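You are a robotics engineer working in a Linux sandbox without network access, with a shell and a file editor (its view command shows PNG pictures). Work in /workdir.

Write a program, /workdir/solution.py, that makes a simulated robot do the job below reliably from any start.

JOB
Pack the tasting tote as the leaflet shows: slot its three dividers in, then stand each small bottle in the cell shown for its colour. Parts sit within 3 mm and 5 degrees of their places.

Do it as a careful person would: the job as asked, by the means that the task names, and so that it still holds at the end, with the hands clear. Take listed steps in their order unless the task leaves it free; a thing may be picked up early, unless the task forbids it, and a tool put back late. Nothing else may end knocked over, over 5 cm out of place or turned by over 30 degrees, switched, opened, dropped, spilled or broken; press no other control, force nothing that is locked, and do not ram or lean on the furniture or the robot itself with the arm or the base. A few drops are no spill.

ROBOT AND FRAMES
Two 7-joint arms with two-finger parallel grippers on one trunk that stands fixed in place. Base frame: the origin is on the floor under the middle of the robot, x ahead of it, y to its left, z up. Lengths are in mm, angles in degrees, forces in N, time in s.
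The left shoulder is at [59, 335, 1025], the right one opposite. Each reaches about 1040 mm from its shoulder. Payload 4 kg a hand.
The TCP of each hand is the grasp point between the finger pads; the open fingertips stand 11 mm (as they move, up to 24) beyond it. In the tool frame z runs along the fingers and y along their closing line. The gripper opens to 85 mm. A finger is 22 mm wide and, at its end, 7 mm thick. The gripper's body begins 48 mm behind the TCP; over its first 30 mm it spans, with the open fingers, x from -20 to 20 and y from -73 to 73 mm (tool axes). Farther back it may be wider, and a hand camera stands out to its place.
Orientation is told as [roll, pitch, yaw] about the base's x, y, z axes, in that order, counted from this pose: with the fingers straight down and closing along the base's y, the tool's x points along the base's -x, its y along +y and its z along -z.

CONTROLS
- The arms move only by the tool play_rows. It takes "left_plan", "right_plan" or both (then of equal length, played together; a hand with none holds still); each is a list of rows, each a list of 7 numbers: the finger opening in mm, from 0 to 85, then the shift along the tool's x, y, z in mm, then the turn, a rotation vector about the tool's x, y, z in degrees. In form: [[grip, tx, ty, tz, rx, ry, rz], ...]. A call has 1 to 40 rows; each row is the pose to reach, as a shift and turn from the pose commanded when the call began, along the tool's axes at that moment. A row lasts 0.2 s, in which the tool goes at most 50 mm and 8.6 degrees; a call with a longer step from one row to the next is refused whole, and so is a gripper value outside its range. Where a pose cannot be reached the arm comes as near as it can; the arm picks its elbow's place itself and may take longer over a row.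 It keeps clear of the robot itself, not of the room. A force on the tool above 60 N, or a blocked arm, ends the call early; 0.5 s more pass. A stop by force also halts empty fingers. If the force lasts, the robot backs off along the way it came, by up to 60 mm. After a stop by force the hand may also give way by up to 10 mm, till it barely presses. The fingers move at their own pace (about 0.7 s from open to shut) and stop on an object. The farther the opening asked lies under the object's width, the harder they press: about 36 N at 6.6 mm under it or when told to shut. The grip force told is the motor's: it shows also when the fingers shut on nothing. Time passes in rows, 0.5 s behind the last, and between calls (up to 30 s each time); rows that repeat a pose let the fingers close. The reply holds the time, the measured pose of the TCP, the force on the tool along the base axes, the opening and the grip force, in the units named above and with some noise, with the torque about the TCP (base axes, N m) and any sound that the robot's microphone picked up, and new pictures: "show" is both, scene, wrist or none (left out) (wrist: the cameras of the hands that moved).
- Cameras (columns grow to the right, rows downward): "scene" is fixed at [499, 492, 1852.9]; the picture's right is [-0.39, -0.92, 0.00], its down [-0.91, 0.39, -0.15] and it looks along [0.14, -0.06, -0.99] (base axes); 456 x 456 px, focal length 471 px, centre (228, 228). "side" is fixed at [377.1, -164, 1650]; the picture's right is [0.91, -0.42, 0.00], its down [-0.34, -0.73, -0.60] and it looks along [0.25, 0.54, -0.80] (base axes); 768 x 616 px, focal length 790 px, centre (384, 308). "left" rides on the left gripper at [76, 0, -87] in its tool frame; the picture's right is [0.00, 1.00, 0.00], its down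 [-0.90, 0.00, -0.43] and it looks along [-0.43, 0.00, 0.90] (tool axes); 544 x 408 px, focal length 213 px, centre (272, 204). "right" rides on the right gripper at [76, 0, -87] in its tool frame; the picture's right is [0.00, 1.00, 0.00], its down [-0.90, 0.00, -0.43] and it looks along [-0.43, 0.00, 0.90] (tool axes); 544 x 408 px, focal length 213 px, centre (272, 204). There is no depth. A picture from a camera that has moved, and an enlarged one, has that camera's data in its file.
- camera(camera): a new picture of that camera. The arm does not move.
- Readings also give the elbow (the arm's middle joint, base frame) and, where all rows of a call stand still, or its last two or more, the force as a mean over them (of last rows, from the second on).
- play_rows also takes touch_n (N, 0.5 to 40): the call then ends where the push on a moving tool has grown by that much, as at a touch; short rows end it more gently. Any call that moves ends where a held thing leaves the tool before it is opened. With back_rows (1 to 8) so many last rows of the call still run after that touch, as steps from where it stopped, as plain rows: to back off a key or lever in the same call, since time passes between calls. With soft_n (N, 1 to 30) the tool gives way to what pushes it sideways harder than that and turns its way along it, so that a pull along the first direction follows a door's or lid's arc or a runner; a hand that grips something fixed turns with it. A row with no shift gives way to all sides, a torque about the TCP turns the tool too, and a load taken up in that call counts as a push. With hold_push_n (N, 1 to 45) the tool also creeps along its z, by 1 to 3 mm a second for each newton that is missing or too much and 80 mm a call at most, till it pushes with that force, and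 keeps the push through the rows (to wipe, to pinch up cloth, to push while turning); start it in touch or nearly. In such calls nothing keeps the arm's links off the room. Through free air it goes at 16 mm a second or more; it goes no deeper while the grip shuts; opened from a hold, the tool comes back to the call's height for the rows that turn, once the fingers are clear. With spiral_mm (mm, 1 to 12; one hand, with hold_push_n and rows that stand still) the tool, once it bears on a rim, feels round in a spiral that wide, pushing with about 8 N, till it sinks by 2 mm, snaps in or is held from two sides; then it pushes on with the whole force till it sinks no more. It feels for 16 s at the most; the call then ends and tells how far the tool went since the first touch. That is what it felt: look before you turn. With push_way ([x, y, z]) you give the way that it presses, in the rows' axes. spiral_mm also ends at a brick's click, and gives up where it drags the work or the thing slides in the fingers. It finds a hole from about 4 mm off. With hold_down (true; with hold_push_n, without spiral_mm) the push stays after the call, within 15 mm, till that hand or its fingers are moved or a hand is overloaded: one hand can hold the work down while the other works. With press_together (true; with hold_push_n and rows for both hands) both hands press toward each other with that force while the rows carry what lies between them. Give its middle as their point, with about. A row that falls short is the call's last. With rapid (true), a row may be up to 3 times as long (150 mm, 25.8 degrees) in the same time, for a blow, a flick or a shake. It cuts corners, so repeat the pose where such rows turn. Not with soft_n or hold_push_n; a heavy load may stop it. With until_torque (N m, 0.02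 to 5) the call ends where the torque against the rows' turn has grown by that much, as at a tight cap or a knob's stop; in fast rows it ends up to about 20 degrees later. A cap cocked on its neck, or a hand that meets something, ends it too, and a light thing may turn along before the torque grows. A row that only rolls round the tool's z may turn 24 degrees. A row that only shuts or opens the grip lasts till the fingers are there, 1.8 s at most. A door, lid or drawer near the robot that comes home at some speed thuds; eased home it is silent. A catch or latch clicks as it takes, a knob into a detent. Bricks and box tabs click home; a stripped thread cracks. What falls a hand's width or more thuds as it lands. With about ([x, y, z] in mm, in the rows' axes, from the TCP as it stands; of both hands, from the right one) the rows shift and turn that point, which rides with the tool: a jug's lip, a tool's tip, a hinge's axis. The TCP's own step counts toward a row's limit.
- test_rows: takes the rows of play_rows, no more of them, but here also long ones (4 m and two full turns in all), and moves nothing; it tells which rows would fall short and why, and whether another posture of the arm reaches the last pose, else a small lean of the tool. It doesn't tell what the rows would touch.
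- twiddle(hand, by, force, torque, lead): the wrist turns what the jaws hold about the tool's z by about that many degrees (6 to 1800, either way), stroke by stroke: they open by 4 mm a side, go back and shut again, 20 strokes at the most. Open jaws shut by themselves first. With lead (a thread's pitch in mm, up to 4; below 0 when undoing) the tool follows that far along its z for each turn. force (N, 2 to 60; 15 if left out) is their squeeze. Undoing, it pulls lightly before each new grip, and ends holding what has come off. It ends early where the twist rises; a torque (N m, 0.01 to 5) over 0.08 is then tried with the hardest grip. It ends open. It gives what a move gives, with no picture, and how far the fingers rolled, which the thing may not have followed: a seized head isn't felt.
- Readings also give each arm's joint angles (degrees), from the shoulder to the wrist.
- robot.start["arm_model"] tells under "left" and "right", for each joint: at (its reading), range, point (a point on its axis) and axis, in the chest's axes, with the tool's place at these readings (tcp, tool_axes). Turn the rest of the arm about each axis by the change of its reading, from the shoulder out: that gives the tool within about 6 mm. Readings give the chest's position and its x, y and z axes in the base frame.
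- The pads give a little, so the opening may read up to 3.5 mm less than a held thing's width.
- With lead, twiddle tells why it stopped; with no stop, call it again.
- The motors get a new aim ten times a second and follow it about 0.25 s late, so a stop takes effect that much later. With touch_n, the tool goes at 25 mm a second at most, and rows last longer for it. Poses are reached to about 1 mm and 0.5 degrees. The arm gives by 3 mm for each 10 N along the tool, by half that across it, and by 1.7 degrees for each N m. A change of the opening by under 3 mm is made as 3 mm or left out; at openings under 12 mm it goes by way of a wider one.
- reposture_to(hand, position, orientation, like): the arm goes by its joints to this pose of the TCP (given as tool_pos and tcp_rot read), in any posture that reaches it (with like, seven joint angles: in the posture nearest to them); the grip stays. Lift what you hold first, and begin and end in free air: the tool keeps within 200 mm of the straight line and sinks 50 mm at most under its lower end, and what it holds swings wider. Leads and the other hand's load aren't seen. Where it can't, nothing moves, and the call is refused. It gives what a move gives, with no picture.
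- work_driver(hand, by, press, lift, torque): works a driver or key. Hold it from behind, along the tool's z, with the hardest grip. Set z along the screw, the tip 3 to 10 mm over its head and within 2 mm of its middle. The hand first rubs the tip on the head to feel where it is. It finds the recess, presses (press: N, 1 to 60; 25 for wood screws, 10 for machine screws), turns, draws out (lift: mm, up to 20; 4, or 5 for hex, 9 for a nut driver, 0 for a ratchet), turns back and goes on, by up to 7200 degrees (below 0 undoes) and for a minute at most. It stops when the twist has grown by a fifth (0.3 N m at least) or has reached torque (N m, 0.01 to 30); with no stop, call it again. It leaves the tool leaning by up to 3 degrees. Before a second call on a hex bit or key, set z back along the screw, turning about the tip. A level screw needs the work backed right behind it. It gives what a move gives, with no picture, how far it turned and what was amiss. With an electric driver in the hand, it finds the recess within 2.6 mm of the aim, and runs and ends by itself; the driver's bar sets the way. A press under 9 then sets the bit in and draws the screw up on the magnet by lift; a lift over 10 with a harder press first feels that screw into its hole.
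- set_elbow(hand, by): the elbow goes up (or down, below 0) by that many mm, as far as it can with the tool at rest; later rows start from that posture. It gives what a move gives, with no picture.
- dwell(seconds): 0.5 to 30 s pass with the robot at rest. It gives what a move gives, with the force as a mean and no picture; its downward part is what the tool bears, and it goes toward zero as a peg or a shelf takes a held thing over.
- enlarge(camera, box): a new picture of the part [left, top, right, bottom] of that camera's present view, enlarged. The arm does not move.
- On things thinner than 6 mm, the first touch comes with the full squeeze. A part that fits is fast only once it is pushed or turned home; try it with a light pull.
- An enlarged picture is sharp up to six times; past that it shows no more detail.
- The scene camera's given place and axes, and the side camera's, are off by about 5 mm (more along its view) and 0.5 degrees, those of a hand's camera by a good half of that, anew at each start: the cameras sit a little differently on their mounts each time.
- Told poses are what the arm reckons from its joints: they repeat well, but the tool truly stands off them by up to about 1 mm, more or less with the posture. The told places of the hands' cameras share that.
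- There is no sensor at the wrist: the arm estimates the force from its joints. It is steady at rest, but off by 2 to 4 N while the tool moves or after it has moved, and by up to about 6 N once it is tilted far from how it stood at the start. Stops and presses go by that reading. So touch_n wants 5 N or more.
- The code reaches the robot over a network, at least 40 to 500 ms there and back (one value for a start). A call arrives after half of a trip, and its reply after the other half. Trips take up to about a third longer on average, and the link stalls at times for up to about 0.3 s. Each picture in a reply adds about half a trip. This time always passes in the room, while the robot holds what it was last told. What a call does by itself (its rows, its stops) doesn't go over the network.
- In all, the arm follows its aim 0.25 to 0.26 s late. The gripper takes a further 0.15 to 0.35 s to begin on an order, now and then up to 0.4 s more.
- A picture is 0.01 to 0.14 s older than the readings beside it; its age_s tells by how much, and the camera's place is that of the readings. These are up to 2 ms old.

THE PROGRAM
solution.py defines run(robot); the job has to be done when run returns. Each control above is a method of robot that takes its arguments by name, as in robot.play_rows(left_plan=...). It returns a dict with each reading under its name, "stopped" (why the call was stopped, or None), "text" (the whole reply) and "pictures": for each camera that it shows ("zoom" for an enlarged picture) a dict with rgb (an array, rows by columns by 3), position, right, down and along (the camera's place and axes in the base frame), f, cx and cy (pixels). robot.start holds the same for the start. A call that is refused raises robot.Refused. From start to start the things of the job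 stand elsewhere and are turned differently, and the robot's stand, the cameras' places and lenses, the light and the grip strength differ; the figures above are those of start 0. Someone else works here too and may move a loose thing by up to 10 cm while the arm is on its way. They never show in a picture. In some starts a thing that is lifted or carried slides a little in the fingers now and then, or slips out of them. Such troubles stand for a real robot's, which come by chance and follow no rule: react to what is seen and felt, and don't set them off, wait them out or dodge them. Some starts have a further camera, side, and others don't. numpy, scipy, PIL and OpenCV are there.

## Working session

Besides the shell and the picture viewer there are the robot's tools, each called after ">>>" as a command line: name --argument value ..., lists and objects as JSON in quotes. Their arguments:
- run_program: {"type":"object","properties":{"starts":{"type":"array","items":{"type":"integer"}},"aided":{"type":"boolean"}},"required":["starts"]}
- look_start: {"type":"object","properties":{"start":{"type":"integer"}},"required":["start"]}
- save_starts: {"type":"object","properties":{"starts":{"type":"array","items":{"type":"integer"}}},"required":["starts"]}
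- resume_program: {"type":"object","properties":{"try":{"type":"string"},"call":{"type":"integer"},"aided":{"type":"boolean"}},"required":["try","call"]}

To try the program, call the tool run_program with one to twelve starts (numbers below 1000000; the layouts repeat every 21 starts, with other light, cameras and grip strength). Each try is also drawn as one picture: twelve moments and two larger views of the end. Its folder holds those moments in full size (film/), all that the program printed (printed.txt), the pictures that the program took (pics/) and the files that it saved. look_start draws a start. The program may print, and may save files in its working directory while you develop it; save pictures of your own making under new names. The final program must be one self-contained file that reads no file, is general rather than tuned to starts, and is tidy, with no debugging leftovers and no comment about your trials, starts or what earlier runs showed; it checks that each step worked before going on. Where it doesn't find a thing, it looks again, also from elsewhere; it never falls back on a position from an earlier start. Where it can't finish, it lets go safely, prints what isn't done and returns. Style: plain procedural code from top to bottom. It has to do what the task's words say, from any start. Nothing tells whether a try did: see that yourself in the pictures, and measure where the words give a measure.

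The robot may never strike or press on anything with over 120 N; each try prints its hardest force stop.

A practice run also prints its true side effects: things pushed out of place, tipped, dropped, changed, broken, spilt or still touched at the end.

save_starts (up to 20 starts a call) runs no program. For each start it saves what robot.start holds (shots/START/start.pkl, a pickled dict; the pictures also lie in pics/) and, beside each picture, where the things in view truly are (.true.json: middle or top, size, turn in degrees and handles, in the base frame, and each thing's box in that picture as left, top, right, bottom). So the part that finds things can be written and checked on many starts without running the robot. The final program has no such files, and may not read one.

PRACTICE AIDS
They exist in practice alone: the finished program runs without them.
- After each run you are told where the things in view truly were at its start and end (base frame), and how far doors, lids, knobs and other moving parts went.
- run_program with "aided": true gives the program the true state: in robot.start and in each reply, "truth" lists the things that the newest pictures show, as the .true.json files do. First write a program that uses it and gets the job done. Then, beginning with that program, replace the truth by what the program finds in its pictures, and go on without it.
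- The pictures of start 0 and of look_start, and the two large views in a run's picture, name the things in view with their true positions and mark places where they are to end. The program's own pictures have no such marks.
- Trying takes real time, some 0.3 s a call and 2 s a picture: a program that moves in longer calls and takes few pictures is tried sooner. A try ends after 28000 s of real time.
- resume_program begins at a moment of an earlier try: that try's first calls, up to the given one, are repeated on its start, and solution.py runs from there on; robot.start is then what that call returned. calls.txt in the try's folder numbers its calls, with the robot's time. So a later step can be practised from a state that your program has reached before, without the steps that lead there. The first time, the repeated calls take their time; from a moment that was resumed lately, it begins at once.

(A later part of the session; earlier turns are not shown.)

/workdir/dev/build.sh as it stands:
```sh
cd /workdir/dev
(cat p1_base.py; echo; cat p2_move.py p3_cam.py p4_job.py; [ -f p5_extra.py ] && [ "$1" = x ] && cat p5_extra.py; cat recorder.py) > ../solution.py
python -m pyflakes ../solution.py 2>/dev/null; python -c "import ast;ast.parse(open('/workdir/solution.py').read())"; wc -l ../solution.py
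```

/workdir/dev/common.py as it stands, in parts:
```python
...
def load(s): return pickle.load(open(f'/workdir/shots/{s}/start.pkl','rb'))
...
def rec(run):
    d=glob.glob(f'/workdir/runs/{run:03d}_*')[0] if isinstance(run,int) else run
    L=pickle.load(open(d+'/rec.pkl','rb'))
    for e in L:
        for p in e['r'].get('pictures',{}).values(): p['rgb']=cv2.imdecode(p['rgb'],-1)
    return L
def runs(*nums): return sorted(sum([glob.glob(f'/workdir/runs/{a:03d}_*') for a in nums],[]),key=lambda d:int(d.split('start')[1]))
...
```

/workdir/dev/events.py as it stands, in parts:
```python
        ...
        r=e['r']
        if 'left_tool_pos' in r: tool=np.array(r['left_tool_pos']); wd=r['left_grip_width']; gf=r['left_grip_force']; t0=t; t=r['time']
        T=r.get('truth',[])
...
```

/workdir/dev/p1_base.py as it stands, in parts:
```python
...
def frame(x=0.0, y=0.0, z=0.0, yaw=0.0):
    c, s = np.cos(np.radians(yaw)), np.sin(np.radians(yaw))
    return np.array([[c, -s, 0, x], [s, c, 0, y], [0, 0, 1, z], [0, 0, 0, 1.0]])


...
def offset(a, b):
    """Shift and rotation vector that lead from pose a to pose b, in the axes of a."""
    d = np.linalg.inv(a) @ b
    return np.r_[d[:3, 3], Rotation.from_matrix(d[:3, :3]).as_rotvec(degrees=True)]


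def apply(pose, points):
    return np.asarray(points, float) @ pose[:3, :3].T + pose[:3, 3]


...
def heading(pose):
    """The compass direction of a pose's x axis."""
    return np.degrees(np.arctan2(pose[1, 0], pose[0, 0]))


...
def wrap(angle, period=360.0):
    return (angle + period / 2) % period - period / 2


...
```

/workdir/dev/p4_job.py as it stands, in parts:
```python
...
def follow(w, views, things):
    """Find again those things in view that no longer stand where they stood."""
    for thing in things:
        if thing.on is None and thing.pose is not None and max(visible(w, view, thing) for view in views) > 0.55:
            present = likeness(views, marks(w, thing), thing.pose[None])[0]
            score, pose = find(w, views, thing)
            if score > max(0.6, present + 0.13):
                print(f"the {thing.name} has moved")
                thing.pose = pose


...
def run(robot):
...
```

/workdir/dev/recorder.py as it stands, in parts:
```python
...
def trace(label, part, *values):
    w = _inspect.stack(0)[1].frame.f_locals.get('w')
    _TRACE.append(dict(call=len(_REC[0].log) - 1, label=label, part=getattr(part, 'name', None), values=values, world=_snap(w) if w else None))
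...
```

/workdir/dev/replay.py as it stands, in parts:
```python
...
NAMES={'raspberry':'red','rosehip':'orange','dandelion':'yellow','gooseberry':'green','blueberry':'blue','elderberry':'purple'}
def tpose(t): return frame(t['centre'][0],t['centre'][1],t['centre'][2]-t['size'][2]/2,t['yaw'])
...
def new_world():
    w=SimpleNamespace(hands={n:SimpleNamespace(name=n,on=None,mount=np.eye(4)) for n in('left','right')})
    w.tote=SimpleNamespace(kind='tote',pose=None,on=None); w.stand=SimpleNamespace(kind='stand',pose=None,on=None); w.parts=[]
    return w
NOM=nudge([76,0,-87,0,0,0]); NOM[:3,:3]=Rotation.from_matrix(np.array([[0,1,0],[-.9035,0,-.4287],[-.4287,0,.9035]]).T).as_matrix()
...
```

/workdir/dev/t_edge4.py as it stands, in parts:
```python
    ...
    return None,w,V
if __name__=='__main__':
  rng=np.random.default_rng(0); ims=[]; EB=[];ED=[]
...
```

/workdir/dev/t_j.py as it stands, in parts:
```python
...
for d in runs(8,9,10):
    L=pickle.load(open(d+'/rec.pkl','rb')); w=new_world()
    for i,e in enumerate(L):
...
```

```bash
cd /workdir; ls runs/011_start3 | head -20; ls runs/011_start3/film | head -30; cat > dev/tr.py <<'E'
import pickle,sys,glob,numpy as np
np.set_printoptions(suppress=True,precision=1,linewidth=160)
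d=glob.glob(f'/workdir/runs/{int(sys.argv[1]):03d}_start{sys.argv[2]}')[0]
for t in pickle.load(open(d+'/trace.pkl','rb')):
    if len(sys.argv)>3 and not any(k in t['label'] or k in (t['part'] or '') for k in sys.argv[3:]): continue
    print(t['call'],t['label'],t['part'],*[round(float(v),2) if isinstance(v,(float,np.floating)) else v for v in t['values']])
E
python dev/tr.py 11 3
```

```text
calls.txt
film
film.png
pics
printed.txt
rec.pkl
solution.py
trace.pkl
00_0s.png
01_30s.png
02_49s.png
03_73s.png
04_93s.png
05_123s.png
06_146s.png
07_183s.png
08_218s.png
09_273s.png
10_320s.png
11_397s.png
21 standing short divider 0.81
23 standing short divider 0.79
30 tote short divider 0.89
30 held short divider 0.83 [-0.1 -0.6  0.8  0.   0.  -0. ]
32 inserted short divider 0.54 None
38 tote short divider 1.0
38 seated short divider 0.87 [ 0.3  1.4 -0.3  0.5 -0.   0. ]
40 standing short divider 0.84
42 standing short divider 0.87
49 tote short divider 0.98
49 held short divider 0.77 [-0.5 -0.5  0.2  0.5 -0.1 -0. ]
51 inserted short divider 0.28 None
57 tote short divider 1.0
57 seated short divider 0.85 [ 0.   0.9 -0.3  0.4 -0.   0. ]
59 standing long divider 0.65
61 standing long divider 0.78
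68 tote long divider 0.97
68 held long divider 0.75 [-1.2 -0.5 -0.3  0.5 -0.5  0. ]
70 inserted long divider -0.26 None
76 tote long divider 1.0
76 seated long divider 0.89 [-0.3  0.  -1.  -0.1 -0.   0. ]
82 standing purple bottle 0.61
84 standing purple bottle 0.76
91 tote purple bottle 0.99
91 held purple bottle 0.87 [-0.8 -0.6 -0.1  0.4  0.2  0. ]
93 inserted purple bottle -0.23 None
99 tote purple bottle 1.0
99 seated purple bottle 0.82 [ 0.4 -0.1 -0.4 -0.   0.  -0. ]
101 standing green bottle 0.54
103 standing green bottle 0.72
110 tote green bottle 0.99
110 held green bottle 0.85 [-0.2  0.  -0.   0.5  0.3 -0. ]
112 inserted green bottle -0.03 None
118 tote green bottle 1.0
118 seated green bottle 0.75 [-0.9  0.6 -0.3  0.  -0.  -0. ]
120 standing red bottle 0.71
122 standing red bottle 0.73
129 tote red bottle 0.99
129 held red bottle 0.88 [-0.7 -0.7  0.1  0.4  0.2  0. ]
131 inserted red bottle 0.12 None
137 tote red bottle 0.99
137 seated red bottle 0.73 [-0.4 -0.6 -0.4 -0.   0.  -0. ]
139 standing yellow bottle 0.68
141 standing yellow bottle 0.73
148 tote yellow bottle 0.99
148 held yellow bottle 0.93 [ 0.2 -0.1  0.2  0.3  0.1  0. ]
150 inserted yellow bottle 0.06 None
156 tote yellow bottle 1.0
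156 seated yellow bottle 0.77 [-0.5  0.  -0.3 -0.   0.   0. ]
158 standing blue bottle 0.53
160 standing blue bottle 0.71
167 tote blue bottle 0.98
167 held blue bottle 0.85 [ 0.3 -0.6 -0.1  0.4  0.1  0. ]
169 inserted blue bottle -0.33 None
175 tote blue bottle 0.99
175 seated blue bottle 0.78 [-1.2 -0.1 -0.1  0.   0.   0. ]
177 standing orange bottle 0.74
179 standing orange bottle 0.74
187 tote orange bottle 0.97
187 held orange bottle 0.84 [-0.5  0.5 -5.5  0.3  0.3 -0. ]
189 inserted orange bottle -0.16 None
195 tote orange bottle 0.98
195 seated orange bottle 0.78 [-1.8  1.2  0.1  0.   0.   0. ]
```

```bash
cd /workdir/dev; python - <<'E'
s=open('p4_job.py').read()
s=s.replace('''                print(f"the {thing.name} has moved")
''','''                trace("moved", thing, present, score, offset(thing.pose, pose))
''')
open('p4_job.py','w').write(s)
E
cat > score.py <<'E'
"""score aided dev runs from recorded truth; usage: score.py run..."""
from replay import *
PLAN=[['purple','green','red'],['yellow','blue','orange']]
def known_truth(L):
    known={}; out=[]
    for e in L:
        T=e['r'].get('truth',[])
        for n in {t['name'] for t in T}:
            ts=[t for t in T if t['name']==n]
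            if n=='short divider' and len(ts)==1 and len(known.get(n,[]))==2:
                ts=ts+[max(known[n],key=lambda k:np.linalg.norm(np.array(k['centre'])-ts[0]['centre']))]
            known[n]=ts
        out.append([t for ts in known.values() for t in ts])
    return out
def judge(T):
    P=tpose([t for t in T if 'tote' in t['name']][0])@frame(y=.5); worst=0; bad=[]
    for t in T:
        c=apply(np.linalg.inv(P),t['centre']); a=0
        if t['name']=='short divider': e=c-(np.sign(c[0])*28.5,0,58); a=wrap(t['yaw']-heading(P)-90,180)
        elif t['name']=='long divider': e=c-(0,0,69); a=wrap(t['yaw']-heading(P),180)
        elif 'bottle' in t['name']:
            col=NAMES[t['name'].split()[1]]; r=int(col in PLAN[1]); e=c-((PLAN[r].index(col)-1)*57,28.5-57*r,100.3)
        else: continue
        n=np.linalg.norm(e)
        if n>3 or abs(a)>5 or t['tilt']>5: bad.append((t['name'],e.round(1).tolist(),t['tilt']))
        else: worst=max(worst,n)
    return worst,bad
if __name__=='__main__':
  for d in runs(*map(int,sys.argv[1:])):
    L=pickle.load(open(d+'/rec.pkl','rb')); TR=pickle.load(open(d+'/trace.pkl','rb')); K=known_truth(L)
    out=d.split('start')[1]
    if K[-1]:
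        worst,bad=judge(K[-1]); out+=f' worst {worst:.1f} '+(f'BAD {len(bad)} {bad[0]}' if bad else 'ok')
    for lab in ('standing','tote','held','seated'):
        v=[t['values'][0] for t in TR if t['label']==lab]
        if v: out+=f' {lab[:4]} {min(v):.2f}'
    out+=' slid '+str([round(-t['values'][1][2]) for t in TR if t['label']=='held' and abs(t['values'][1][2])>2])
    print(out)
    for t in TR:
        if t['label'] not in('standing','tote','held','seated','inserted','moved') or (t['label']=='inserted' and abs(t['values'][0])>2.5) or (t['label']=='moved' and np.linalg.norm(t['values'][2][:2])>15) or (t['label']=='seated' and np.abs(t['values'][1][:3]).max()>2.5):
            print('    ',t['call'],t['label'],t['part'],*[round(float(v),2) if isinstance(v,(float,np.floating)) else v.round(1) if isinstance(v,np.ndarray) else v for v in t['values']])
    for i,e in enumerate(L):
        st=e['r'].get('stopped')
        if st and 'touch' not in st: print('    ',i,'STOP',st[:70],e['tag'].split('<')[1:3],e['r'].get('left_tool_pos'))
E
sed -i 's/make_view(w.hands\[e\[.kw.\]\[.camera.\]\],w.hands\[.left.\],/make_view(w,w.hands[e["kw"]["camera"]],/; s/^    return w$/    w.left,w.right=w.hands["left"],w.hands["right"]; w.grip=SimpleNamespace(name="grip",kind=None,on=w.left,pose=None)\n    return w/' replay.py; sh build.sh
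```

```text
1189 ../solution.py
```

>>> run_program --starts '[42,43,44,46,47,49,50,51,52,53,54,56]' --aided true

```text
start 42: the program ran to its end; ended at 291 s after 156 calls; force stops 0; side effects: none; picture: runs/012_start42/film.png
truly, at the start (base frame, mm): tasting tote middle [737.0, 382.0, 784.0], turned -89.0 degrees; short divider middle [626.0, 641.0, 798.0], turned -33.0 degrees; short divider middle [602.0, 603.0, 798.0], turned -33.0 degrees; long divider middle [650.0, 679.0, 809.0], turned -33.0 degrees; small elderberry bottle middle [591.0, 373.0, 832.0], turned 7.0 degrees; small gooseberry bottle middle [679.0, 97.0, 832.0], turned -126.0 degrees; small raspberry bottle middle [747.0, 218.0, 832.0], turned -26.0 degrees; small dandelion bottle middle [593.0, 68.0, 832.0], turned 148.0 degrees; small blueberry bottle middle [548.0, 292.0, 832.0], turned 154.0 degrees; small rosehip bottle middle [564.0, 157.0, 832.0], turned 18.0 degrees; divider stand middle [625.0, 640.0, 754.0], turned -123.0 degrees
truly, at the end (base frame, mm): tasting tote middle [737.0, 382.0, 784.0], turned -88.0 degrees; short divider middle [739.0, 354.0, 798.0], turned 2.0 degrees; short divider middle [737.0, 411.0, 798.0], turned 2.0 degrees; long divider middle [738.0, 382.0, 809.0], turned 92.0 degrees; small elderberry bottle middle [764.0, 438.0, 840.0], turned 26.0 degrees; small gooseberry bottle middle [767.0, 384.0, 840.0], turned -101.0 degrees; small raspberry bottle middle [769.0, 326.0, 840.0], turned -17.0 degrees; small dandelion bottle middle [708.0, 436.0, 840.0], turned -177.0 degrees; small blueberry bottle middle [548.0, 292.0, 832.0], turned 154.0 degrees; small rosehip bottle middle [560.0, 179.0, 832.0], turned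 60.0 degrees; divider stand middle [626.0, 641.0, 754.0], turned -123.0 degrees; leaflet middle [1041.0, 356.0, 873.0], turned -94.0 degrees
Stopped, because lost. Not packed: orange bottle, blue bottle.

start 43: the program ran to its end; ended at 328 s after 161 calls; force stops 0; side effects: none; picture: runs/012_start43/film.png
truly, at the start (base frame, mm): tasting tote middle [777.0, 434.0, 784.0], turned 166.0 degrees; short divider middle [602.0, 683.0, 798.0], turned 30.0 degrees; short divider middle [625.0, 644.0, 798.0], turned 30.0 degrees; long divider middle [580.0, 722.0, 809.0], turned 30.0 degrees; small elderberry bottle middle [601.0, 537.0, 832.0], turned 77.0 degrees; small gooseberry bottle middle [719.0, 258.0, 832.0], turned 69.0 degrees; small raspberry bottle middle [610.0, 81.0, 832.0], turned 25.0 degrees; small dandelion bottle middle [507.0, 56.0, 832.0], turned -176.0 degrees; small blueberry bottle middle [549.0, 215.0, 832.0], turned 111.0 degrees; small rosehip bottle middle [612.0, 442.0, 832.0], turned -165.0 degrees; divider stand middle [603.0, 682.0, 754.0], turned -60.0 degrees
truly, at the end (base frame, mm): tasting tote middle [778.0, 434.0, 784.0], turned 166.0 degrees; short divider middle [750.0, 440.0, 798.0], turned 76.0 degrees; short divider middle [806.0, 427.0, 798.0], turned 76.0 degrees; long divider middle [778.0, 433.0, 809.0], turned -14.0 degrees; small elderberry bottle middle [826.0, 390.0, 840.0], turned 60.0 degrees; small gooseberry bottle middle [770.0, 404.0, 840.0], turned 83.0 degrees; small raspberry bottle middle [716.0, 417.0, 840.0], turned 56.0 degrees; small dandelion bottle middle [840.0, 447.0, 840.0], turned 164.0 degrees; small blueberry bottle middle [549.0, 215.0, 832.0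], turned 111.0 degrees; small rosehip bottle middle [689.0, 340.0, 765.0], turned -136.0 degrees; leaflet middle [1044.0, 386.0, 873.0], turned -96.0 degrees
Stopped, because out of reach. Not packed: blue bottle, orange bottle.

start 44: the program ran to its end; ended at 411 s after 190 calls; force stops 0; side effects: none; picture: runs/012_start44/film.png
truly, at the start (base frame, mm): tasting tote middle [713.0, 376.0, 784.0], turned 132.0 degrees; short divider middle [621.0, 608.0, 798.0], turned 8.0 degrees; short divider middle [627.0, 564.0, 798.0], turned 8.0 degrees; long divider middle [615.0, 653.0, 809.0], turned 8.0 degrees; small elderberry bottle middle [611.0, 183.0, 832.0], turned 94.0 degrees; small gooseberry bottle middle [769.0, 177.0, 832.0], turned -131.0 degrees; small raspberry bottle middle [641.0, 45.0, 832.0], turned 55.0 degrees; small dandelion bottle middle [797.0, -12.0, 832.0], turned 47.0 degrees; small blueberry bottle middle [526.0, 410.0, 832.0], turned 109.0 degrees; small rosehip bottle middle [522.0, -76.0, 832.0], turned -62.0 degrees; divider stand middle [622.0, 607.0, 754.0], turned -82.0 degrees
truly, at the end (base frame, mm): tasting tote middle [713.0, 376.0, 784.0], turned 132.0 degrees; short divider middle [694.0, 397.0, 798.0], turned 42.0 degrees; short divider middle [732.0, 354.0, 798.0], turned 42.0 degrees; long divider middle [712.0, 376.0, 809.0], turned -48.0 degrees; small elderberry bottle middle [730.0, 312.0, 840.0], turned 107.0 degrees; small gooseberry bottle middle [692.0, 356.0, 840.0], turned -117.0 degrees; small raspberry bottle middle [653.0, 399.0, 840.0], turned 88.0 degrees; small dandelion bottle middle [772.0, 352.0, 840.0], turned 104.0 degrees; small blueberry bottle middle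 [735.0, 394.0, 840.0], turned 150.0 degrees; small rosehip bottle middle [695.0, 437.0, 840.0], turned 4.0 degrees; divider stand middle [621.0, 611.0, 754.0], turned -82.0 degrees; leaflet middle [1032.0, 227.0, 873.0], turned -88.0 degrees
The tote is packed.

start 46: the program ran to its end; ended at 250 s after 141 calls; force stops 0; side effects: none; picture: runs/012_start46/film.png
truly, at the start (base frame, mm): tasting tote middle [697.0, 365.0, 784.0], turned -93.0 degrees; short divider middle [674.0, 632.0, 798.0], turned 22.0 degrees; short divider middle [691.0, 591.0, 798.0], turned 22.0 degrees; long divider middle [657.0, 674.0, 809.0], turned 22.0 degrees; small elderberry bottle middle [564.0, 382.0, 832.0], turned -145.0 degrees; small gooseberry bottle middle [774.0, 166.0, 832.0], turned -39.0 degrees; small raspberry bottle middle [539.0, 64.0, 832.0], turned -125.0 degrees; small dandelion bottle middle [551.0, 155.0, 832.0], turned -53.0 degrees; small blueberry bottle middle [730.0, 54.0, 832.0], turned -26.0 degrees; small rosehip bottle middle [642.0, 105.0, 832.0], turned -57.0 degrees
truly, at the end (base frame, mm): tasting tote middle [697.0, 365.0, 784.0], turned -93.0 degrees; short divider middle [696.0, 336.0, 798.0], turned -3.0 degrees; short divider middle [699.0, 393.0, 798.0], turned -3.0 degrees; long divider middle [697.0, 364.0, 809.0], turned 87.0 degrees; small elderberry bottle middle [728.0, 417.0, 840.0], turned -113.0 degrees; small gooseberry bottle middle [726.0, 361.0, 840.0], turned -23.0 degrees; small raspberry bottle middle [723.0, 304.0, 840.0], turned -113.0 degrees; small dandelion bottle middle [567.0, 189.0, 832.0], turned 5.0 degrees; small blueberry bottle middle [730.0, 54.0, 832.0], turned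 -26.0 degrees; small rosehip bottle middle [642.0, 105.0, 832.0], turned -57.0 degrees; leaflet middle [990.0, 240.0, 873.0], turned -97.0 degrees
Stopped, because there is no way to take the yellow bottle and set it in. Not packed: yellow bottle, blue bottle, orange bottle.

start 47: the program ran to its end; ended at 276 s after 154 calls; force stops 0; side effects: tote leaflet is still touched; picture: runs/012_start47/film.png
truly, at the start (base frame, mm): tasting tote middle [711.0, 295.0, 784.0], turned 115.0 degrees; short divider middle [649.0, 528.0, 798.0], turned 3.0 degrees; short divider middle [651.0, 484.0, 798.0], turned 3.0 degrees; long divider middle [647.0, 574.0, 809.0], turned 3.0 degrees; small elderberry bottle middle [655.0, 51.0, 832.0], turned 14.0 degrees; small gooseberry bottle middle [759.0, -44.0, 832.0], turned -58.0 degrees; small raspberry bottle middle [807.0, 97.0, 832.0], turned -115.0 degrees; small dandelion bottle middle [652.0, -95.0, 832.0], turned 158.0 degrees; small blueberry bottle middle [577.0, 87.0, 832.0], turned 178.0 degrees; small rosehip bottle middle [548.0, 262.0, 832.0], turned 6.0 degrees
truly, at the end (base frame, mm): tasting tote middle [711.0, 296.0, 784.0], turned 115.0 degrees; short divider middle [699.0, 322.0, 798.0], turned 25.0 degrees; short divider middle [723.0, 270.0, 798.0], turned 25.0 degrees; long divider middle [710.0, 296.0, 809.0], turned -65.0 degrees; small elderberry bottle middle [709.0, 230.0, 840.0], turned 30.0 degrees; small gooseberry bottle middle [685.0, 283.0, 840.0], turned -34.0 degrees; small raspberry bottle middle [660.0, 334.0, 840.0], turned -98.0 degrees; small dandelion bottle middle [760.0, 255.0, 840.0], turned -157.0 degrees; small blueberry bottle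 middle [577.0, 87.0, 832.0], turned 178.0 degrees; small rosehip bottle middle [548.0, 264.0, 832.0], turned 11.0 degrees; leaflet middle [975.0, 384.0, 873.0], turned -101.0 degrees
Stopped, because lost. Not packed: blue bottle, orange bottle.

start 49: the program ran to its end; ended at 384 s after 194 calls; force stops 0; side effects: none; picture: runs/012_start49/film.png
truly, at the start (base frame, mm): tasting tote middle [646.0, 403.0, 784.0], turned -140.0 degrees; short divider middle [684.0, 632.0, 798.0], turned -11.0 degrees; short divider middle [675.0, 588.0, 798.0], turned -11.0 degrees; long divider middle [693.0, 677.0, 809.0], turned -11.0 degrees; small elderberry bottle middle [751.0, 234.0, 832.0], turned 49.0 degrees; small gooseberry bottle middle [695.0, 136.0, 832.0], turned 61.0 degrees; small raspberry bottle middle [603.0, 60.0, 832.0], turned 136.0 degrees; small dandelion bottle middle [628.0, -106.0, 832.0], turned 5.0 degrees; small blueberry bottle middle [556.0, 203.0, 832.0], turned 131.0 degrees; small rosehip bottle middle [775.0, 66.0, 832.0], turned -1.0 degrees; divider stand middle [684.0, 631.0, 754.0], turned -101.0 degrees
truly, at the end (base frame, mm): tasting tote middle [646.0, 404.0, 784.0], turned -139.0 degrees; short divider middle [625.0, 386.0, 798.0], turned -49.0 degrees; short divider middle [668.0, 422.0, 798.0], turned -49.0 degrees; long divider middle [647.0, 404.0, 809.0], turned 40.0 degrees; small elderberry bottle middle [708.0, 419.0, 840.0], turned 65.0 degrees; small gooseberry bottle middle [664.0, 383.0, 840.0], turned 82.0 degrees; small raspberry bottle middle [622.0, 348.0, 840.0], turned 164.0 degrees; small dandelion bottle middle [672.0, 461.0, 840.0], turned 55.0 degrees; small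 blueberry bottle middle [628.0, 427.0, 840.0], turned -175.0 degrees; small rosehip bottle middle [583.0, 389.0, 840.0], turned 10.0 degrees; divider stand middle [684.0, 632.0, 754.0], turned -101.0 degrees
The tote is packed.

start 50: the program ran to its end; ended at 288 s after 159 calls; force stops 0; side effects: none; picture: runs/012_start50/film.png
truly, at the start (base frame, mm): tasting tote middle [716.0, 271.0, 784.0], turned -177.0 degrees; short divider middle [619.0, 507.0, 798.0], turned -27.0 degrees; short divider middle [598.0, 467.0, 798.0], turned -27.0 degrees; long divider middle [639.0, 547.0, 809.0], turned -27.0 degrees; small elderberry bottle middle [757.0, 144.0, 832.0], turned -161.0 degrees; small gooseberry bottle middle [623.0, -37.0, 832.0], turned -1.0 degrees; small raspberry bottle middle [623.0, 120.0, 832.0], turned -145.0 degrees; small dandelion bottle middle [535.0, -7.0, 832.0], turned 151.0 degrees; small blueberry bottle middle [562.0, 300.0, 832.0], turned -165.0 degrees; small rosehip bottle middle [707.0, 25.0, 832.0], turned 35.0 degrees; divider stand middle [618.0, 505.0, 754.0], turned -117.0 degrees
truly, at the end (base frame, mm): tasting tote middle [716.0, 271.0, 784.0], turned -177.0 degrees; short divider middle [687.0, 269.0, 798.0], turned -87.0 degrees; short divider middle [744.0, 272.0, 798.0], turned -87.0 degrees; long divider middle [716.0, 270.0, 809.0], turned 3.0 degrees; small elderberry bottle middle [774.0, 246.0, 840.0], turned -153.0 degrees; small gooseberry bottle middle [717.0, 241.0, 840.0], turned 24.0 degrees; small raspberry bottle middle [660.0, 239.0, 840.0], turned -133.0 degrees; small dandelion bottle middle [772.0, 303.0, 840.0], turned -177.0 degrees; small blueberry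 bottle middle [565.0, 413.0, 774.0], turned -180.0 degrees; small rosehip bottle middle [707.0, 25.0, 832.0], turned 35.0 degrees; divider stand middle [620.0, 510.0, 754.0], turned -118.0 degrees; leaflet middle [1011.0, 404.0, 873.0], turned -101.0 degrees
Stopped, because lost. Not packed: blue bottle, orange bottle.

start 51: the program ran to its end; ended at 271 s after 153 calls; force stops 0; side effects: none; picture: runs/012_start51/film.png
truly, at the start (base frame, mm): tasting tote middle [715.0, 484.0, 784.0], turned 66.0 degrees; short divider middle [611.0, 710.0, 798.0], turned 23.0 degrees; short divider middle [629.0, 669.0, 798.0], turned 23.0 degrees; long divider middle [593.0, 752.0, 809.0], turned 23.0 degrees; small elderberry bottle middle [753.0, 258.0, 832.0], turned -16.0 degrees; small gooseberry bottle middle [642.0, 121.0, 832.0], turned -42.0 degrees; small raspberry bottle middle [552.0, 402.0, 832.0], turned -162.0 degrees; small dandelion bottle middle [589.0, -17.0, 832.0], turned 13.0 degrees; small blueberry bottle middle [520.0, 501.0, 832.0], turned 127.0 degrees; small rosehip bottle middle [599.0, 220.0, 832.0], turned -130.0 degrees; divider stand middle [611.0, 709.0, 754.0], turned -67.0 degrees
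truly, at the end (base frame, mm): tasting tote middle [716.0, 484.0, 784.0], turned 66.0 degrees; short divider middle [704.0, 457.0, 798.0], turned -24.0 degrees; short divider middle [728.0, 509.0, 798.0], turned -25.0 degrees; long divider middle [716.0, 483.0, 809.0], turned 66.0 degrees; small elderberry bottle middle [666.0, 442.0, 840.0], turned 0.0 degrees; small gooseberry bottle middle [693.0, 495.0, 840.0], turned -5.0 degrees; small raspberry bottle middle [714.0, 546.0, 840.0], turned -121.0 degrees; small dandelion bottle middle [589.0, -17.0, 832.0], turned 13.0 degrees; small blueberry bottle middle [520.0, 501.0, 832.0], turned 128.0 degrees; small rosehip bottle middle [528.0, 312.0, 765.0], turned -142.0 degrees; leaflet middle [990.0, 368.0, 873.0], turned -103.0 degrees
Stopped, because lost. Not packed: orange bottle, blue bottle, yellow bottle.

start 52: the program ran to its end; ended at 4 s after 1 calls; force stops 0; side effects: none; picture: runs/012_start52/film.png
truly, at the start (base frame, mm): tasting tote middle [668.0, 483.0, 784.0], turned 168.0 degrees; short divider middle [599.0, 676.0, 798.0], turned 5.0 degrees; short divider middle [603.0, 631.0, 798.0], turned 5.0 degrees; long divider middle [595.0, 721.0, 809.0], turned 5.0 degrees; small elderberry bottle middle [603.0, 64.0, 832.0], turned -79.0 degrees; small gooseberry bottle middle [562.0, -27.0, 832.0], turned -92.0 degrees; small raspberry bottle middle [662.0, 322.0, 832.0], turned -125.0 degrees; small dandelion bottle middle [558.0, 324.0, 832.0], turned 119.0 degrees; small blueberry bottle middle [614.0, 216.0, 832.0], turned -66.0 degrees; small rosehip bottle middle [728.0, 62.0, 832.0], turned 38.0 degrees; divider stand middle [599.0, 675.0, 754.0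], turned -85.0 degrees
truly, at the end (base frame, mm): tasting tote middle [668.0, 483.0, 784.0], turned 168.0 degrees; short divider middle [599.0, 676.0, 798.0], turned 5.0 degrees; short divider middle [603.0, 631.0, 798.0], turned 5.0 degrees; long divider middle [595.0, 721.0, 809.0], turned 5.0 degrees; small elderberry bottle middle [603.0, 64.0, 832.0], turned -79.0 degrees; small gooseberry bottle middle [562.0, -27.0, 832.0], turned -92.0 degrees; small raspberry bottle middle [662.0, 322.0, 832.0], turned -125.0 degrees; small dandelion bottle middle [558.0, 324.0, 832.0], turned 119.0 degrees; small blueberry bottle middle [614.0, 216.0, 832.0], turned -66.0 degrees; small rosehip bottle middle [728.0, 62.0, 832.0], turned 38.0 degrees; divider stand middle [599.0, 675.0, 754.0], turned -85.0 degrees
Stopped, because the arm was stopped on its way: the pose is out of reach. Not packed: short divider, short divider, long divider, red bottle, orange bottle, yellow bottle, green bottle, blue bottle, purple bottle.

start 53: the program ran to its end; ended at 267 s after 141 calls; force stops 0; side effects: none; picture: runs/012_start53/film.png
truly, at the start (base frame, mm): tasting tote middle [706.0, 382.0, 784.0], turned -83.0 degrees; short divider middle [666.0, 616.0, 798.0], turned -27.0 degrees; short divider middle [646.0, 576.0, 798.0], turned -27.0 degrees; long divider middle [686.0, 657.0, 809.0], turned -27.0 degrees; small elderberry bottle middle [691.0, 204.0, 832.0], turned -157.0 degrees; small gooseberry bottle middle [515.0, 161.0, 832.0], turned -38.0 degrees; small raspberry bottle middle [636.0, 45.0, 832.0], turned -69.0 degrees; small dandelion bottle middle [568.0, -88.0, 832.0], turned 3.0 degrees; small blueberry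 bottle middle [807.0, 74.0, 832.0], turned -72.0 degrees; small rosehip bottle middle [518.0, 460.0, 832.0], turned 64.0 degrees; divider stand middle [665.0, 615.0, 754.0], turned -117.0 degrees
truly, at the end (base frame, mm): tasting tote middle [706.0, 382.0, 784.0], turned -83.0 degrees; short divider middle [703.0, 410.0, 798.0], turned 7.0 degrees; short divider middle [710.0, 353.0, 798.0], turned 7.0 degrees; long divider middle [706.0, 382.0, 809.0], turned -83.0 degrees; small elderberry bottle middle [691.0, 204.0, 832.0], turned -157.0 degrees; small gooseberry bottle middle [733.0, 382.0, 840.0], turned 20.0 degrees; small raspberry bottle middle [742.0, 329.0, 840.0], turned -43.0 degrees; small dandelion bottle middle [568.0, -88.0, 832.0], turned 3.0 degrees; small blueberry bottle middle [807.0, 74.0, 832.0], turned -72.0 degrees; small rosehip bottle middle [518.0, 460.0, 832.0], turned 64.0 degrees; leaflet middle [974.0, 484.0, 873.0], turned -70.0 degrees; divider stand middle [666.0, 616.0, 754.0], turned -117.0 degrees
Stopped, because the green bottle does not go in. Not packed: green bottle, purple bottle, orange bottle, blue bottle, yellow bottle.

start 54: the program ran to its end; ended at 119 s after 59 calls; force stops 0; side effects: none; picture: runs/012_start54/film.png
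truly, at the start (base frame, mm): tasting tote middle [742.0, 414.0, 784.0], turned 93.0 degrees; short divider middle [616.0, 624.0, 798.0], turned -18.0 degrees; short divider middle [602.0, 582.0, 798.0], turned -18.0 degrees; long divider middle [630.0, 667.0, 809.0], turned -18.0 degrees; small elderberry bottle middle [612.0, -35.0, 832.0], turned -164.0 degrees; small gooseberry bottle middle [749.0, -84.0, 832.0], turned -1.0 degrees; small raspberry bottle middle [575.0, 51.0, 832.0], turned 156.0 degrees; small dandelion bottle middle [645.0, 184.0, 832.0], turned 100.0 degrees; small blueberry bottle middle [532.0, 256.0, 832.0], turned 16.0 degrees; small rosehip bottle middle [614.0, 418.0, 832.0], turned -21.0 degrees; divider stand middle [615.0, 623.0, 754.0], turned -108.0 degrees
truly, at the end (base frame, mm): tasting tote middle [742.0, 415.0, 784.0], turned 93.0 degrees; short divider middle [743.0, 386.0, 798.0], turned 4.0 degrees; short divider middle [741.0, 443.0, 798.0], turned 3.0 degrees; long divider middle [631.0, 670.0, 809.0], turned -19.0 degrees; small elderberry bottle middle [612.0, -35.0, 832.0], turned -164.0 degrees; small gooseberry bottle middle [749.0, -84.0, 832.0], turned -1.0 degrees; small raspberry bottle middle [575.0, 51.0, 832.0], turned 156.0 degrees; small dandelion bottle middle [645.0, 184.0, 832.0], turned 100.0 degrees; small blueberry bottle middle [532.0, 256.0, 832.0], turned 16.0 degrees; small rosehip bottle middle [614.0, 418.0, 832.0], turned -21.0 degrees; divider stand middle [616.0, 625.0, 754.0], turned -109.0 degrees; leaflet middle [975.0, 440.0, 873.0], turned -90.0 degrees
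Stopped, because lost. Not packed: long divider, red bottle, green bottle, purple bottle, orange bottle, blue bottle, yellow bottle.

start 56: the program ran to its end; ended at 295 s after 161 calls; force stops 0; side effects: none; picture: runs/012_start56/film.png
truly, at the start (base frame, mm): tasting tote middle [673.0, 373.0, 784.0], turned -3.0 degrees; short divider middle [602.0, 528.0, 798.0], turned 6.0 degrees; short divider middle [607.0, 484.0, 798.0], turned 6.0 degrees; long divider middle [597.0, 573.0, 809.0], turned 6.0 degrees; small elderberry bottle middle [616.0, 182.0, 832.0], turned 111.0 degrees; small gooseberry bottle middle [583.0, 16.0, 832.0], turned 78.0 degrees; small raspberry bottle middle [685.0, -70.0, 832.0], turned 102.0 degrees; small dandelion bottle middle [673.0, 97.0, 832.0], turned 150.0 degrees; small blueberry bottle middle [534.0, 138.0, 832.0], turned 0.0 degrees; small rosehip bottle middle [534.0, -112.0, 832.0], turned -76.0 degrees; divider stand middle [602.0, 527.0, 754.0], turned -84.0 degrees
truly, at the end (base frame, mm): tasting tote middle [675.0, 373.0, 784.0], turned -3.0 degrees; short divider middle [647.0, 375.0, 798.0], turned 87.0 degrees; short divider middle [704.0, 372.0, 798.0], turned 86.0 degrees; long divider middle [676.0, 373.0, 809.0], turned -3.0 degrees; small elderberry bottle middle [620.0, 404.0, 840.0], turned 134.0 degrees; small gooseberry bottle middle [676.0, 402.0, 840.0], turned 115.0 degrees; small raspberry bottle middle [733.0, 398.0, 840.0], turned 140.0 degrees; small dandelion bottle middle [673.0, 97.0, 832.0], turned 150.0 degrees; small blueberry bottle middle [505.0, 196.0, 832.0], turned 58.0 degrees; small rosehip bottle middle [730.0, 340.0, 840.0], turned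 -33.0 degrees; leaflet middle [989.0, 425.0, 873.0], turned -91.0 degrees; divider stand middle [601.0, 532.0, 754.0], turned -85.0 degrees
Stopped, because lost. Not packed: blue bottle, yellow bottle.
```

```bash
cd /workdir/dev; python score.py 12 | cut -c1-200
```

```text
42 worst 2.2 BAD 2 ('small rosehip bottle', [139.7, -156.0, -8.3], 0) stan 0.08 tote 0.90 held 0.74 seat 0.79 slid []
     96 moved orange bottle 0.36 0.73 [ 8.5 96.9  0.   0.   0.   0. ]
     153 moved orange bottle 0.28 0.66 [-126.    30.2    0.     0.     0.     0. ]
43 worst 2.7 BAD 2 ('small rosehip bottle', [6.6, 140.7, -75.3], 90) stan 0.45 tote 0.89 held 0.62 seat 0.81 slid []
     31 inserted short divider 76.4 stopped in row 5 (left hand): the force on the tool changed by as much as was asked; the commanded pose now lies on the row's line, as far along as the tool got
     45 moved orange bottle 0.51 0.78 [-22.1 -63.1   0.    0.    0.    0. ]
     159 moved blue bottle 0.23 0.69 [-69.5 -36.3   0.    0.    0.    0. ]
     161 moved blue bottle 0.13 0.64 [-124.3  -74.2    0.     0.     0.     0. ]
     31 STOP stopped in row 5 (left hand): the force on the tool changed by as much ['put', 'pack'] [805.4, 425.4, 918.1]
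44 worst 2.3 ok stan 0.50 tote 0.87 held 0.67 seat 0.79 slid []
     51 STOP stopped in row 21 (left hand): the force on the tool changed by as muc ['put', 'pack'] [694.9, 398.2, 848.1]
     89 STOP stopped in row 29 (left hand): the force on the tool changed by as muc ['put', 'pack'] [729.0, 313.6, 923.5]
     184 STOP stopped in row 29 (left hand): the force on the tool changed by as muc ['put', 'pack'] [694.3, 436.6, 923.1]
46 worst 2.6 BAD 4 ('small elderberry bottle', [3.4, -0.8, -0.3], 0) stan 0.47 tote 0.74 held 0.75 seat 0.78 slid []
     135 moved yellow bottle 0.27 0.71 [-81.8   2.2   0.    0.    0.    0. ]
     137 moved yellow bottle 0.23 0.63 [-111.9   97.7    0.     0.     0.     0. ]
     139 moved yellow bottle 0.07 0.62 [-100.5 -116.9    0.     0.     0.     0. ]
     141 moved yellow bottle 0.08 0.69 [-119.5  122.5    0.     0.     0.     0. ]
47 worst 2.1 BAD 2 ('small rosehip bottle', [-17.1, 189.3, -8.3], 0) stan 0.34 tote 0.87 held 0.72 seat 0.74 slid [6]
     69 inserted long divider 6.22 stopped in row 24 (left hand): the force on the tool changed by as much as was asked; the commanded pose now lies on the row's line, as far along as the tool got
     69 STOP stopped in row 24 (left hand): the force on the tool changed by as muc ['put', 'pack'] [711.4, 296.6, 870.4]
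     126 STOP stopped in row 29 (left hand): the force on the tool changed by as muc ['put', 'pack'] [661.3, 336.4, 923.5]
49 worst 2.1 BAD 1 ('small raspberry bottle', [-2.1, -2.5, -0.3], 0) stan 0.56 tote 0.96 held 0.76 seat 0.80 slid []
     154 moved blue bottle 0.54 0.72 [-81.9 -47.3   0.    0.    0.    0. ]
     156 moved blue bottle 0.27 0.8 [85.9 43.3  0.   0.   0.   0. ]
     50 STOP stopped in row 21 (left hand): the force on the tool changed by as muc ['put', 'pack'] [624.0, 385.0, 848.3]
     126 STOP stopped in row 29 (left hand): the force on the tool changed by as muc ['put', 'pack'] [618.9, 346.1, 922.6]
     188 STOP stopped in row 29 (left hand): the force on the tool changed by as muc ['put', 'pack'] [582.3, 388.7, 923.3]
50 worst 1.2 BAD 2 ('small rosehip bottle', [-35.1, 273.2, -8.3], 0) stan 0.09 tote 0.87 held 0.80 seat 0.80 slid []
     154 moved blue bottle 0.21 0.71 [-79.6  20.6   0.    0.    0.    0. ]
     156 moved blue bottle 0.07 0.63 [-130.1   17.4    0.     0.     0.     0. ]
     146 STOP stopped in row 29 (left hand): the force on the tool changed by as muc ['put', 'pack'] [770.4, 303.0, 923.0]
51 worst 2.3 BAD 4 ('small rosehip bottle', [-290.6, 129.8, -75.3], 90) stan 0.30 tote 0.80 held 0.56 seat 0.75 slid []
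     69 inserted long divider 74.09 stopped in row 10 (left hand): the force on the tool changed by as much as was asked; the commanded pose now lies on the row's line, as far along as the tool got
     75 inserted long divider 78.45 stopped in row 9 (left hand): the force on the tool changed by as much as was asked; the commanded pose now lies on the row's line, as far along as the tool got
     81 inserted long divider 78.08 stopped in row 9 (left hand): the force on the tool changed by as much as was asked; the commanded pose now lies on the row's line, as far along as the tool got
     131 seated green bottle 0.75 [ 1.1 -3.1 -0.4 -0.   0.  -0. ]
     69 STOP stopped in row 10 (left hand): the force on the tool changed by as muc ['put', 'pack'] [714.4, 481.9, 939.6]
     75 STOP stopped in row 9 (left hand): the force on the tool changed by as much ['put', 'pack'] [716.6, 483.1, 943.3]
     81 STOP stopped in row 9 (left hand): the force on the tool changed by as much ['put', 'pack'] [716.8, 482.9, 943.8]
52 worst 0.0 BAD 9 ('small elderberry bottle', [33.5, 394.4, -8.3], 0) slid []
53 worst 0.8 BAD 5 ('small elderberry bottle', [231.8, -65.6, -8.3], 0) stan 0.57 tote 0.91 held 0.54 seat 0.80 slid [-6]
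     69 inserted long divider 2.75 stopped in row 25 (left hand): the force on the tool changed by as much as was asked; the commanded pose now lies on the row's line, as far along as the tool got
     107 inserted green bottle 33.01 stopped in row 22 (left hand): the force on the tool changed by as much as was asked; the commanded pose now lies on the row's line, as far along as the tool got
     113 inserted green bottle 31.94 stopped in row 23 (left hand): the force on the tool changed by as much as was asked; the commanded pose now lies on the row's line, as far along as the tool got
     119 inserted green bottle 30.49 stopped in row 23 (left hand): the force on the tool changed by as much as was asked; the commanded pose now lies on the row's line, as far along as the tool got
     125 inserted green bottle 29.72 stopped in row 24 (left hand): the force on the tool changed by as much as was asked; the commanded pose now lies on the row's line, as far along as the tool got
     131 inserted green bottle 28.42 stopped in row 24 (left hand): the force on the tool changed by as much as was asked; the commanded pose now lies on the row's line, as far along as the tool got
     137 inserted green bottle 28.77 stopped in row 23 (left hand): the force on the tool changed by as much as was asked; the commanded pose now lies on the row's line, as far along as the tool got
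     69 STOP stopped in row 25 (left hand): the force on the tool changed by as muc ['put', 'pack'] [707.4, 382.7, 867.2]
     107 STOP stopped in row 22 (left hand): the force on the tool changed by as muc ['put', 'pack'] [732.3, 386.0, 950.4]
     113 STOP stopped in row 23 (left hand): the force on the tool changed by as muc ['put', 'pack'] [730.2, 385.6, 950.2]
     119 STOP stopped in row 23 (left hand): the force on the tool changed by as muc ['put', 'pack'] [730.0, 383.8, 950.0]
     125 STOP stopped in row 24 (left hand): the force on the tool changed by as muc ['put', 'pack'] [729.7, 383.5, 950.2]
     131 STOP stopped in row 24 (left hand): the force on the tool changed by as muc ['put', 'pack'] [729.3, 382.8, 950.1]
     137 STOP stopped in row 23 (left hand): the force on the tool changed by as muc ['put', 'pack'] [728.8, 382.3, 950.0]
     139 STOP stopped in row 23 (left hand): the force on the tool changed by as muc ['let_go', 'run'] [728.4, 383.0, 950.2]
54 worst 1.1 BAD 7 ('small elderberry bottle', [-385.6, 124.4, -8.3], 0) stan 0.37 tote 0.99 held 0.73 seat 0.82 slid []
56 worst 2.1 BAD 2 ('small dandelion bottle', [69.4, -247.7, -8.3], 0) stan 0.39 tote 0.85 held 0.79 seat 0.82 slid []
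     78 moved green bottle 0.65 0.83 [-35.3  28.5   0.    0.    0.    0. ]
     97 moved green bottle 0.08 0.82 [ 44.2 -32.7   0.    0.    0.    0. ]
     156 moved blue bottle 0.28 0.77 [-67.7 -57.4   0.    0.    0.    0. ]
     158 moved blue bottle 0.25 0.69 [-142.8  -85.7    0.     0.     0.     0. ]
```

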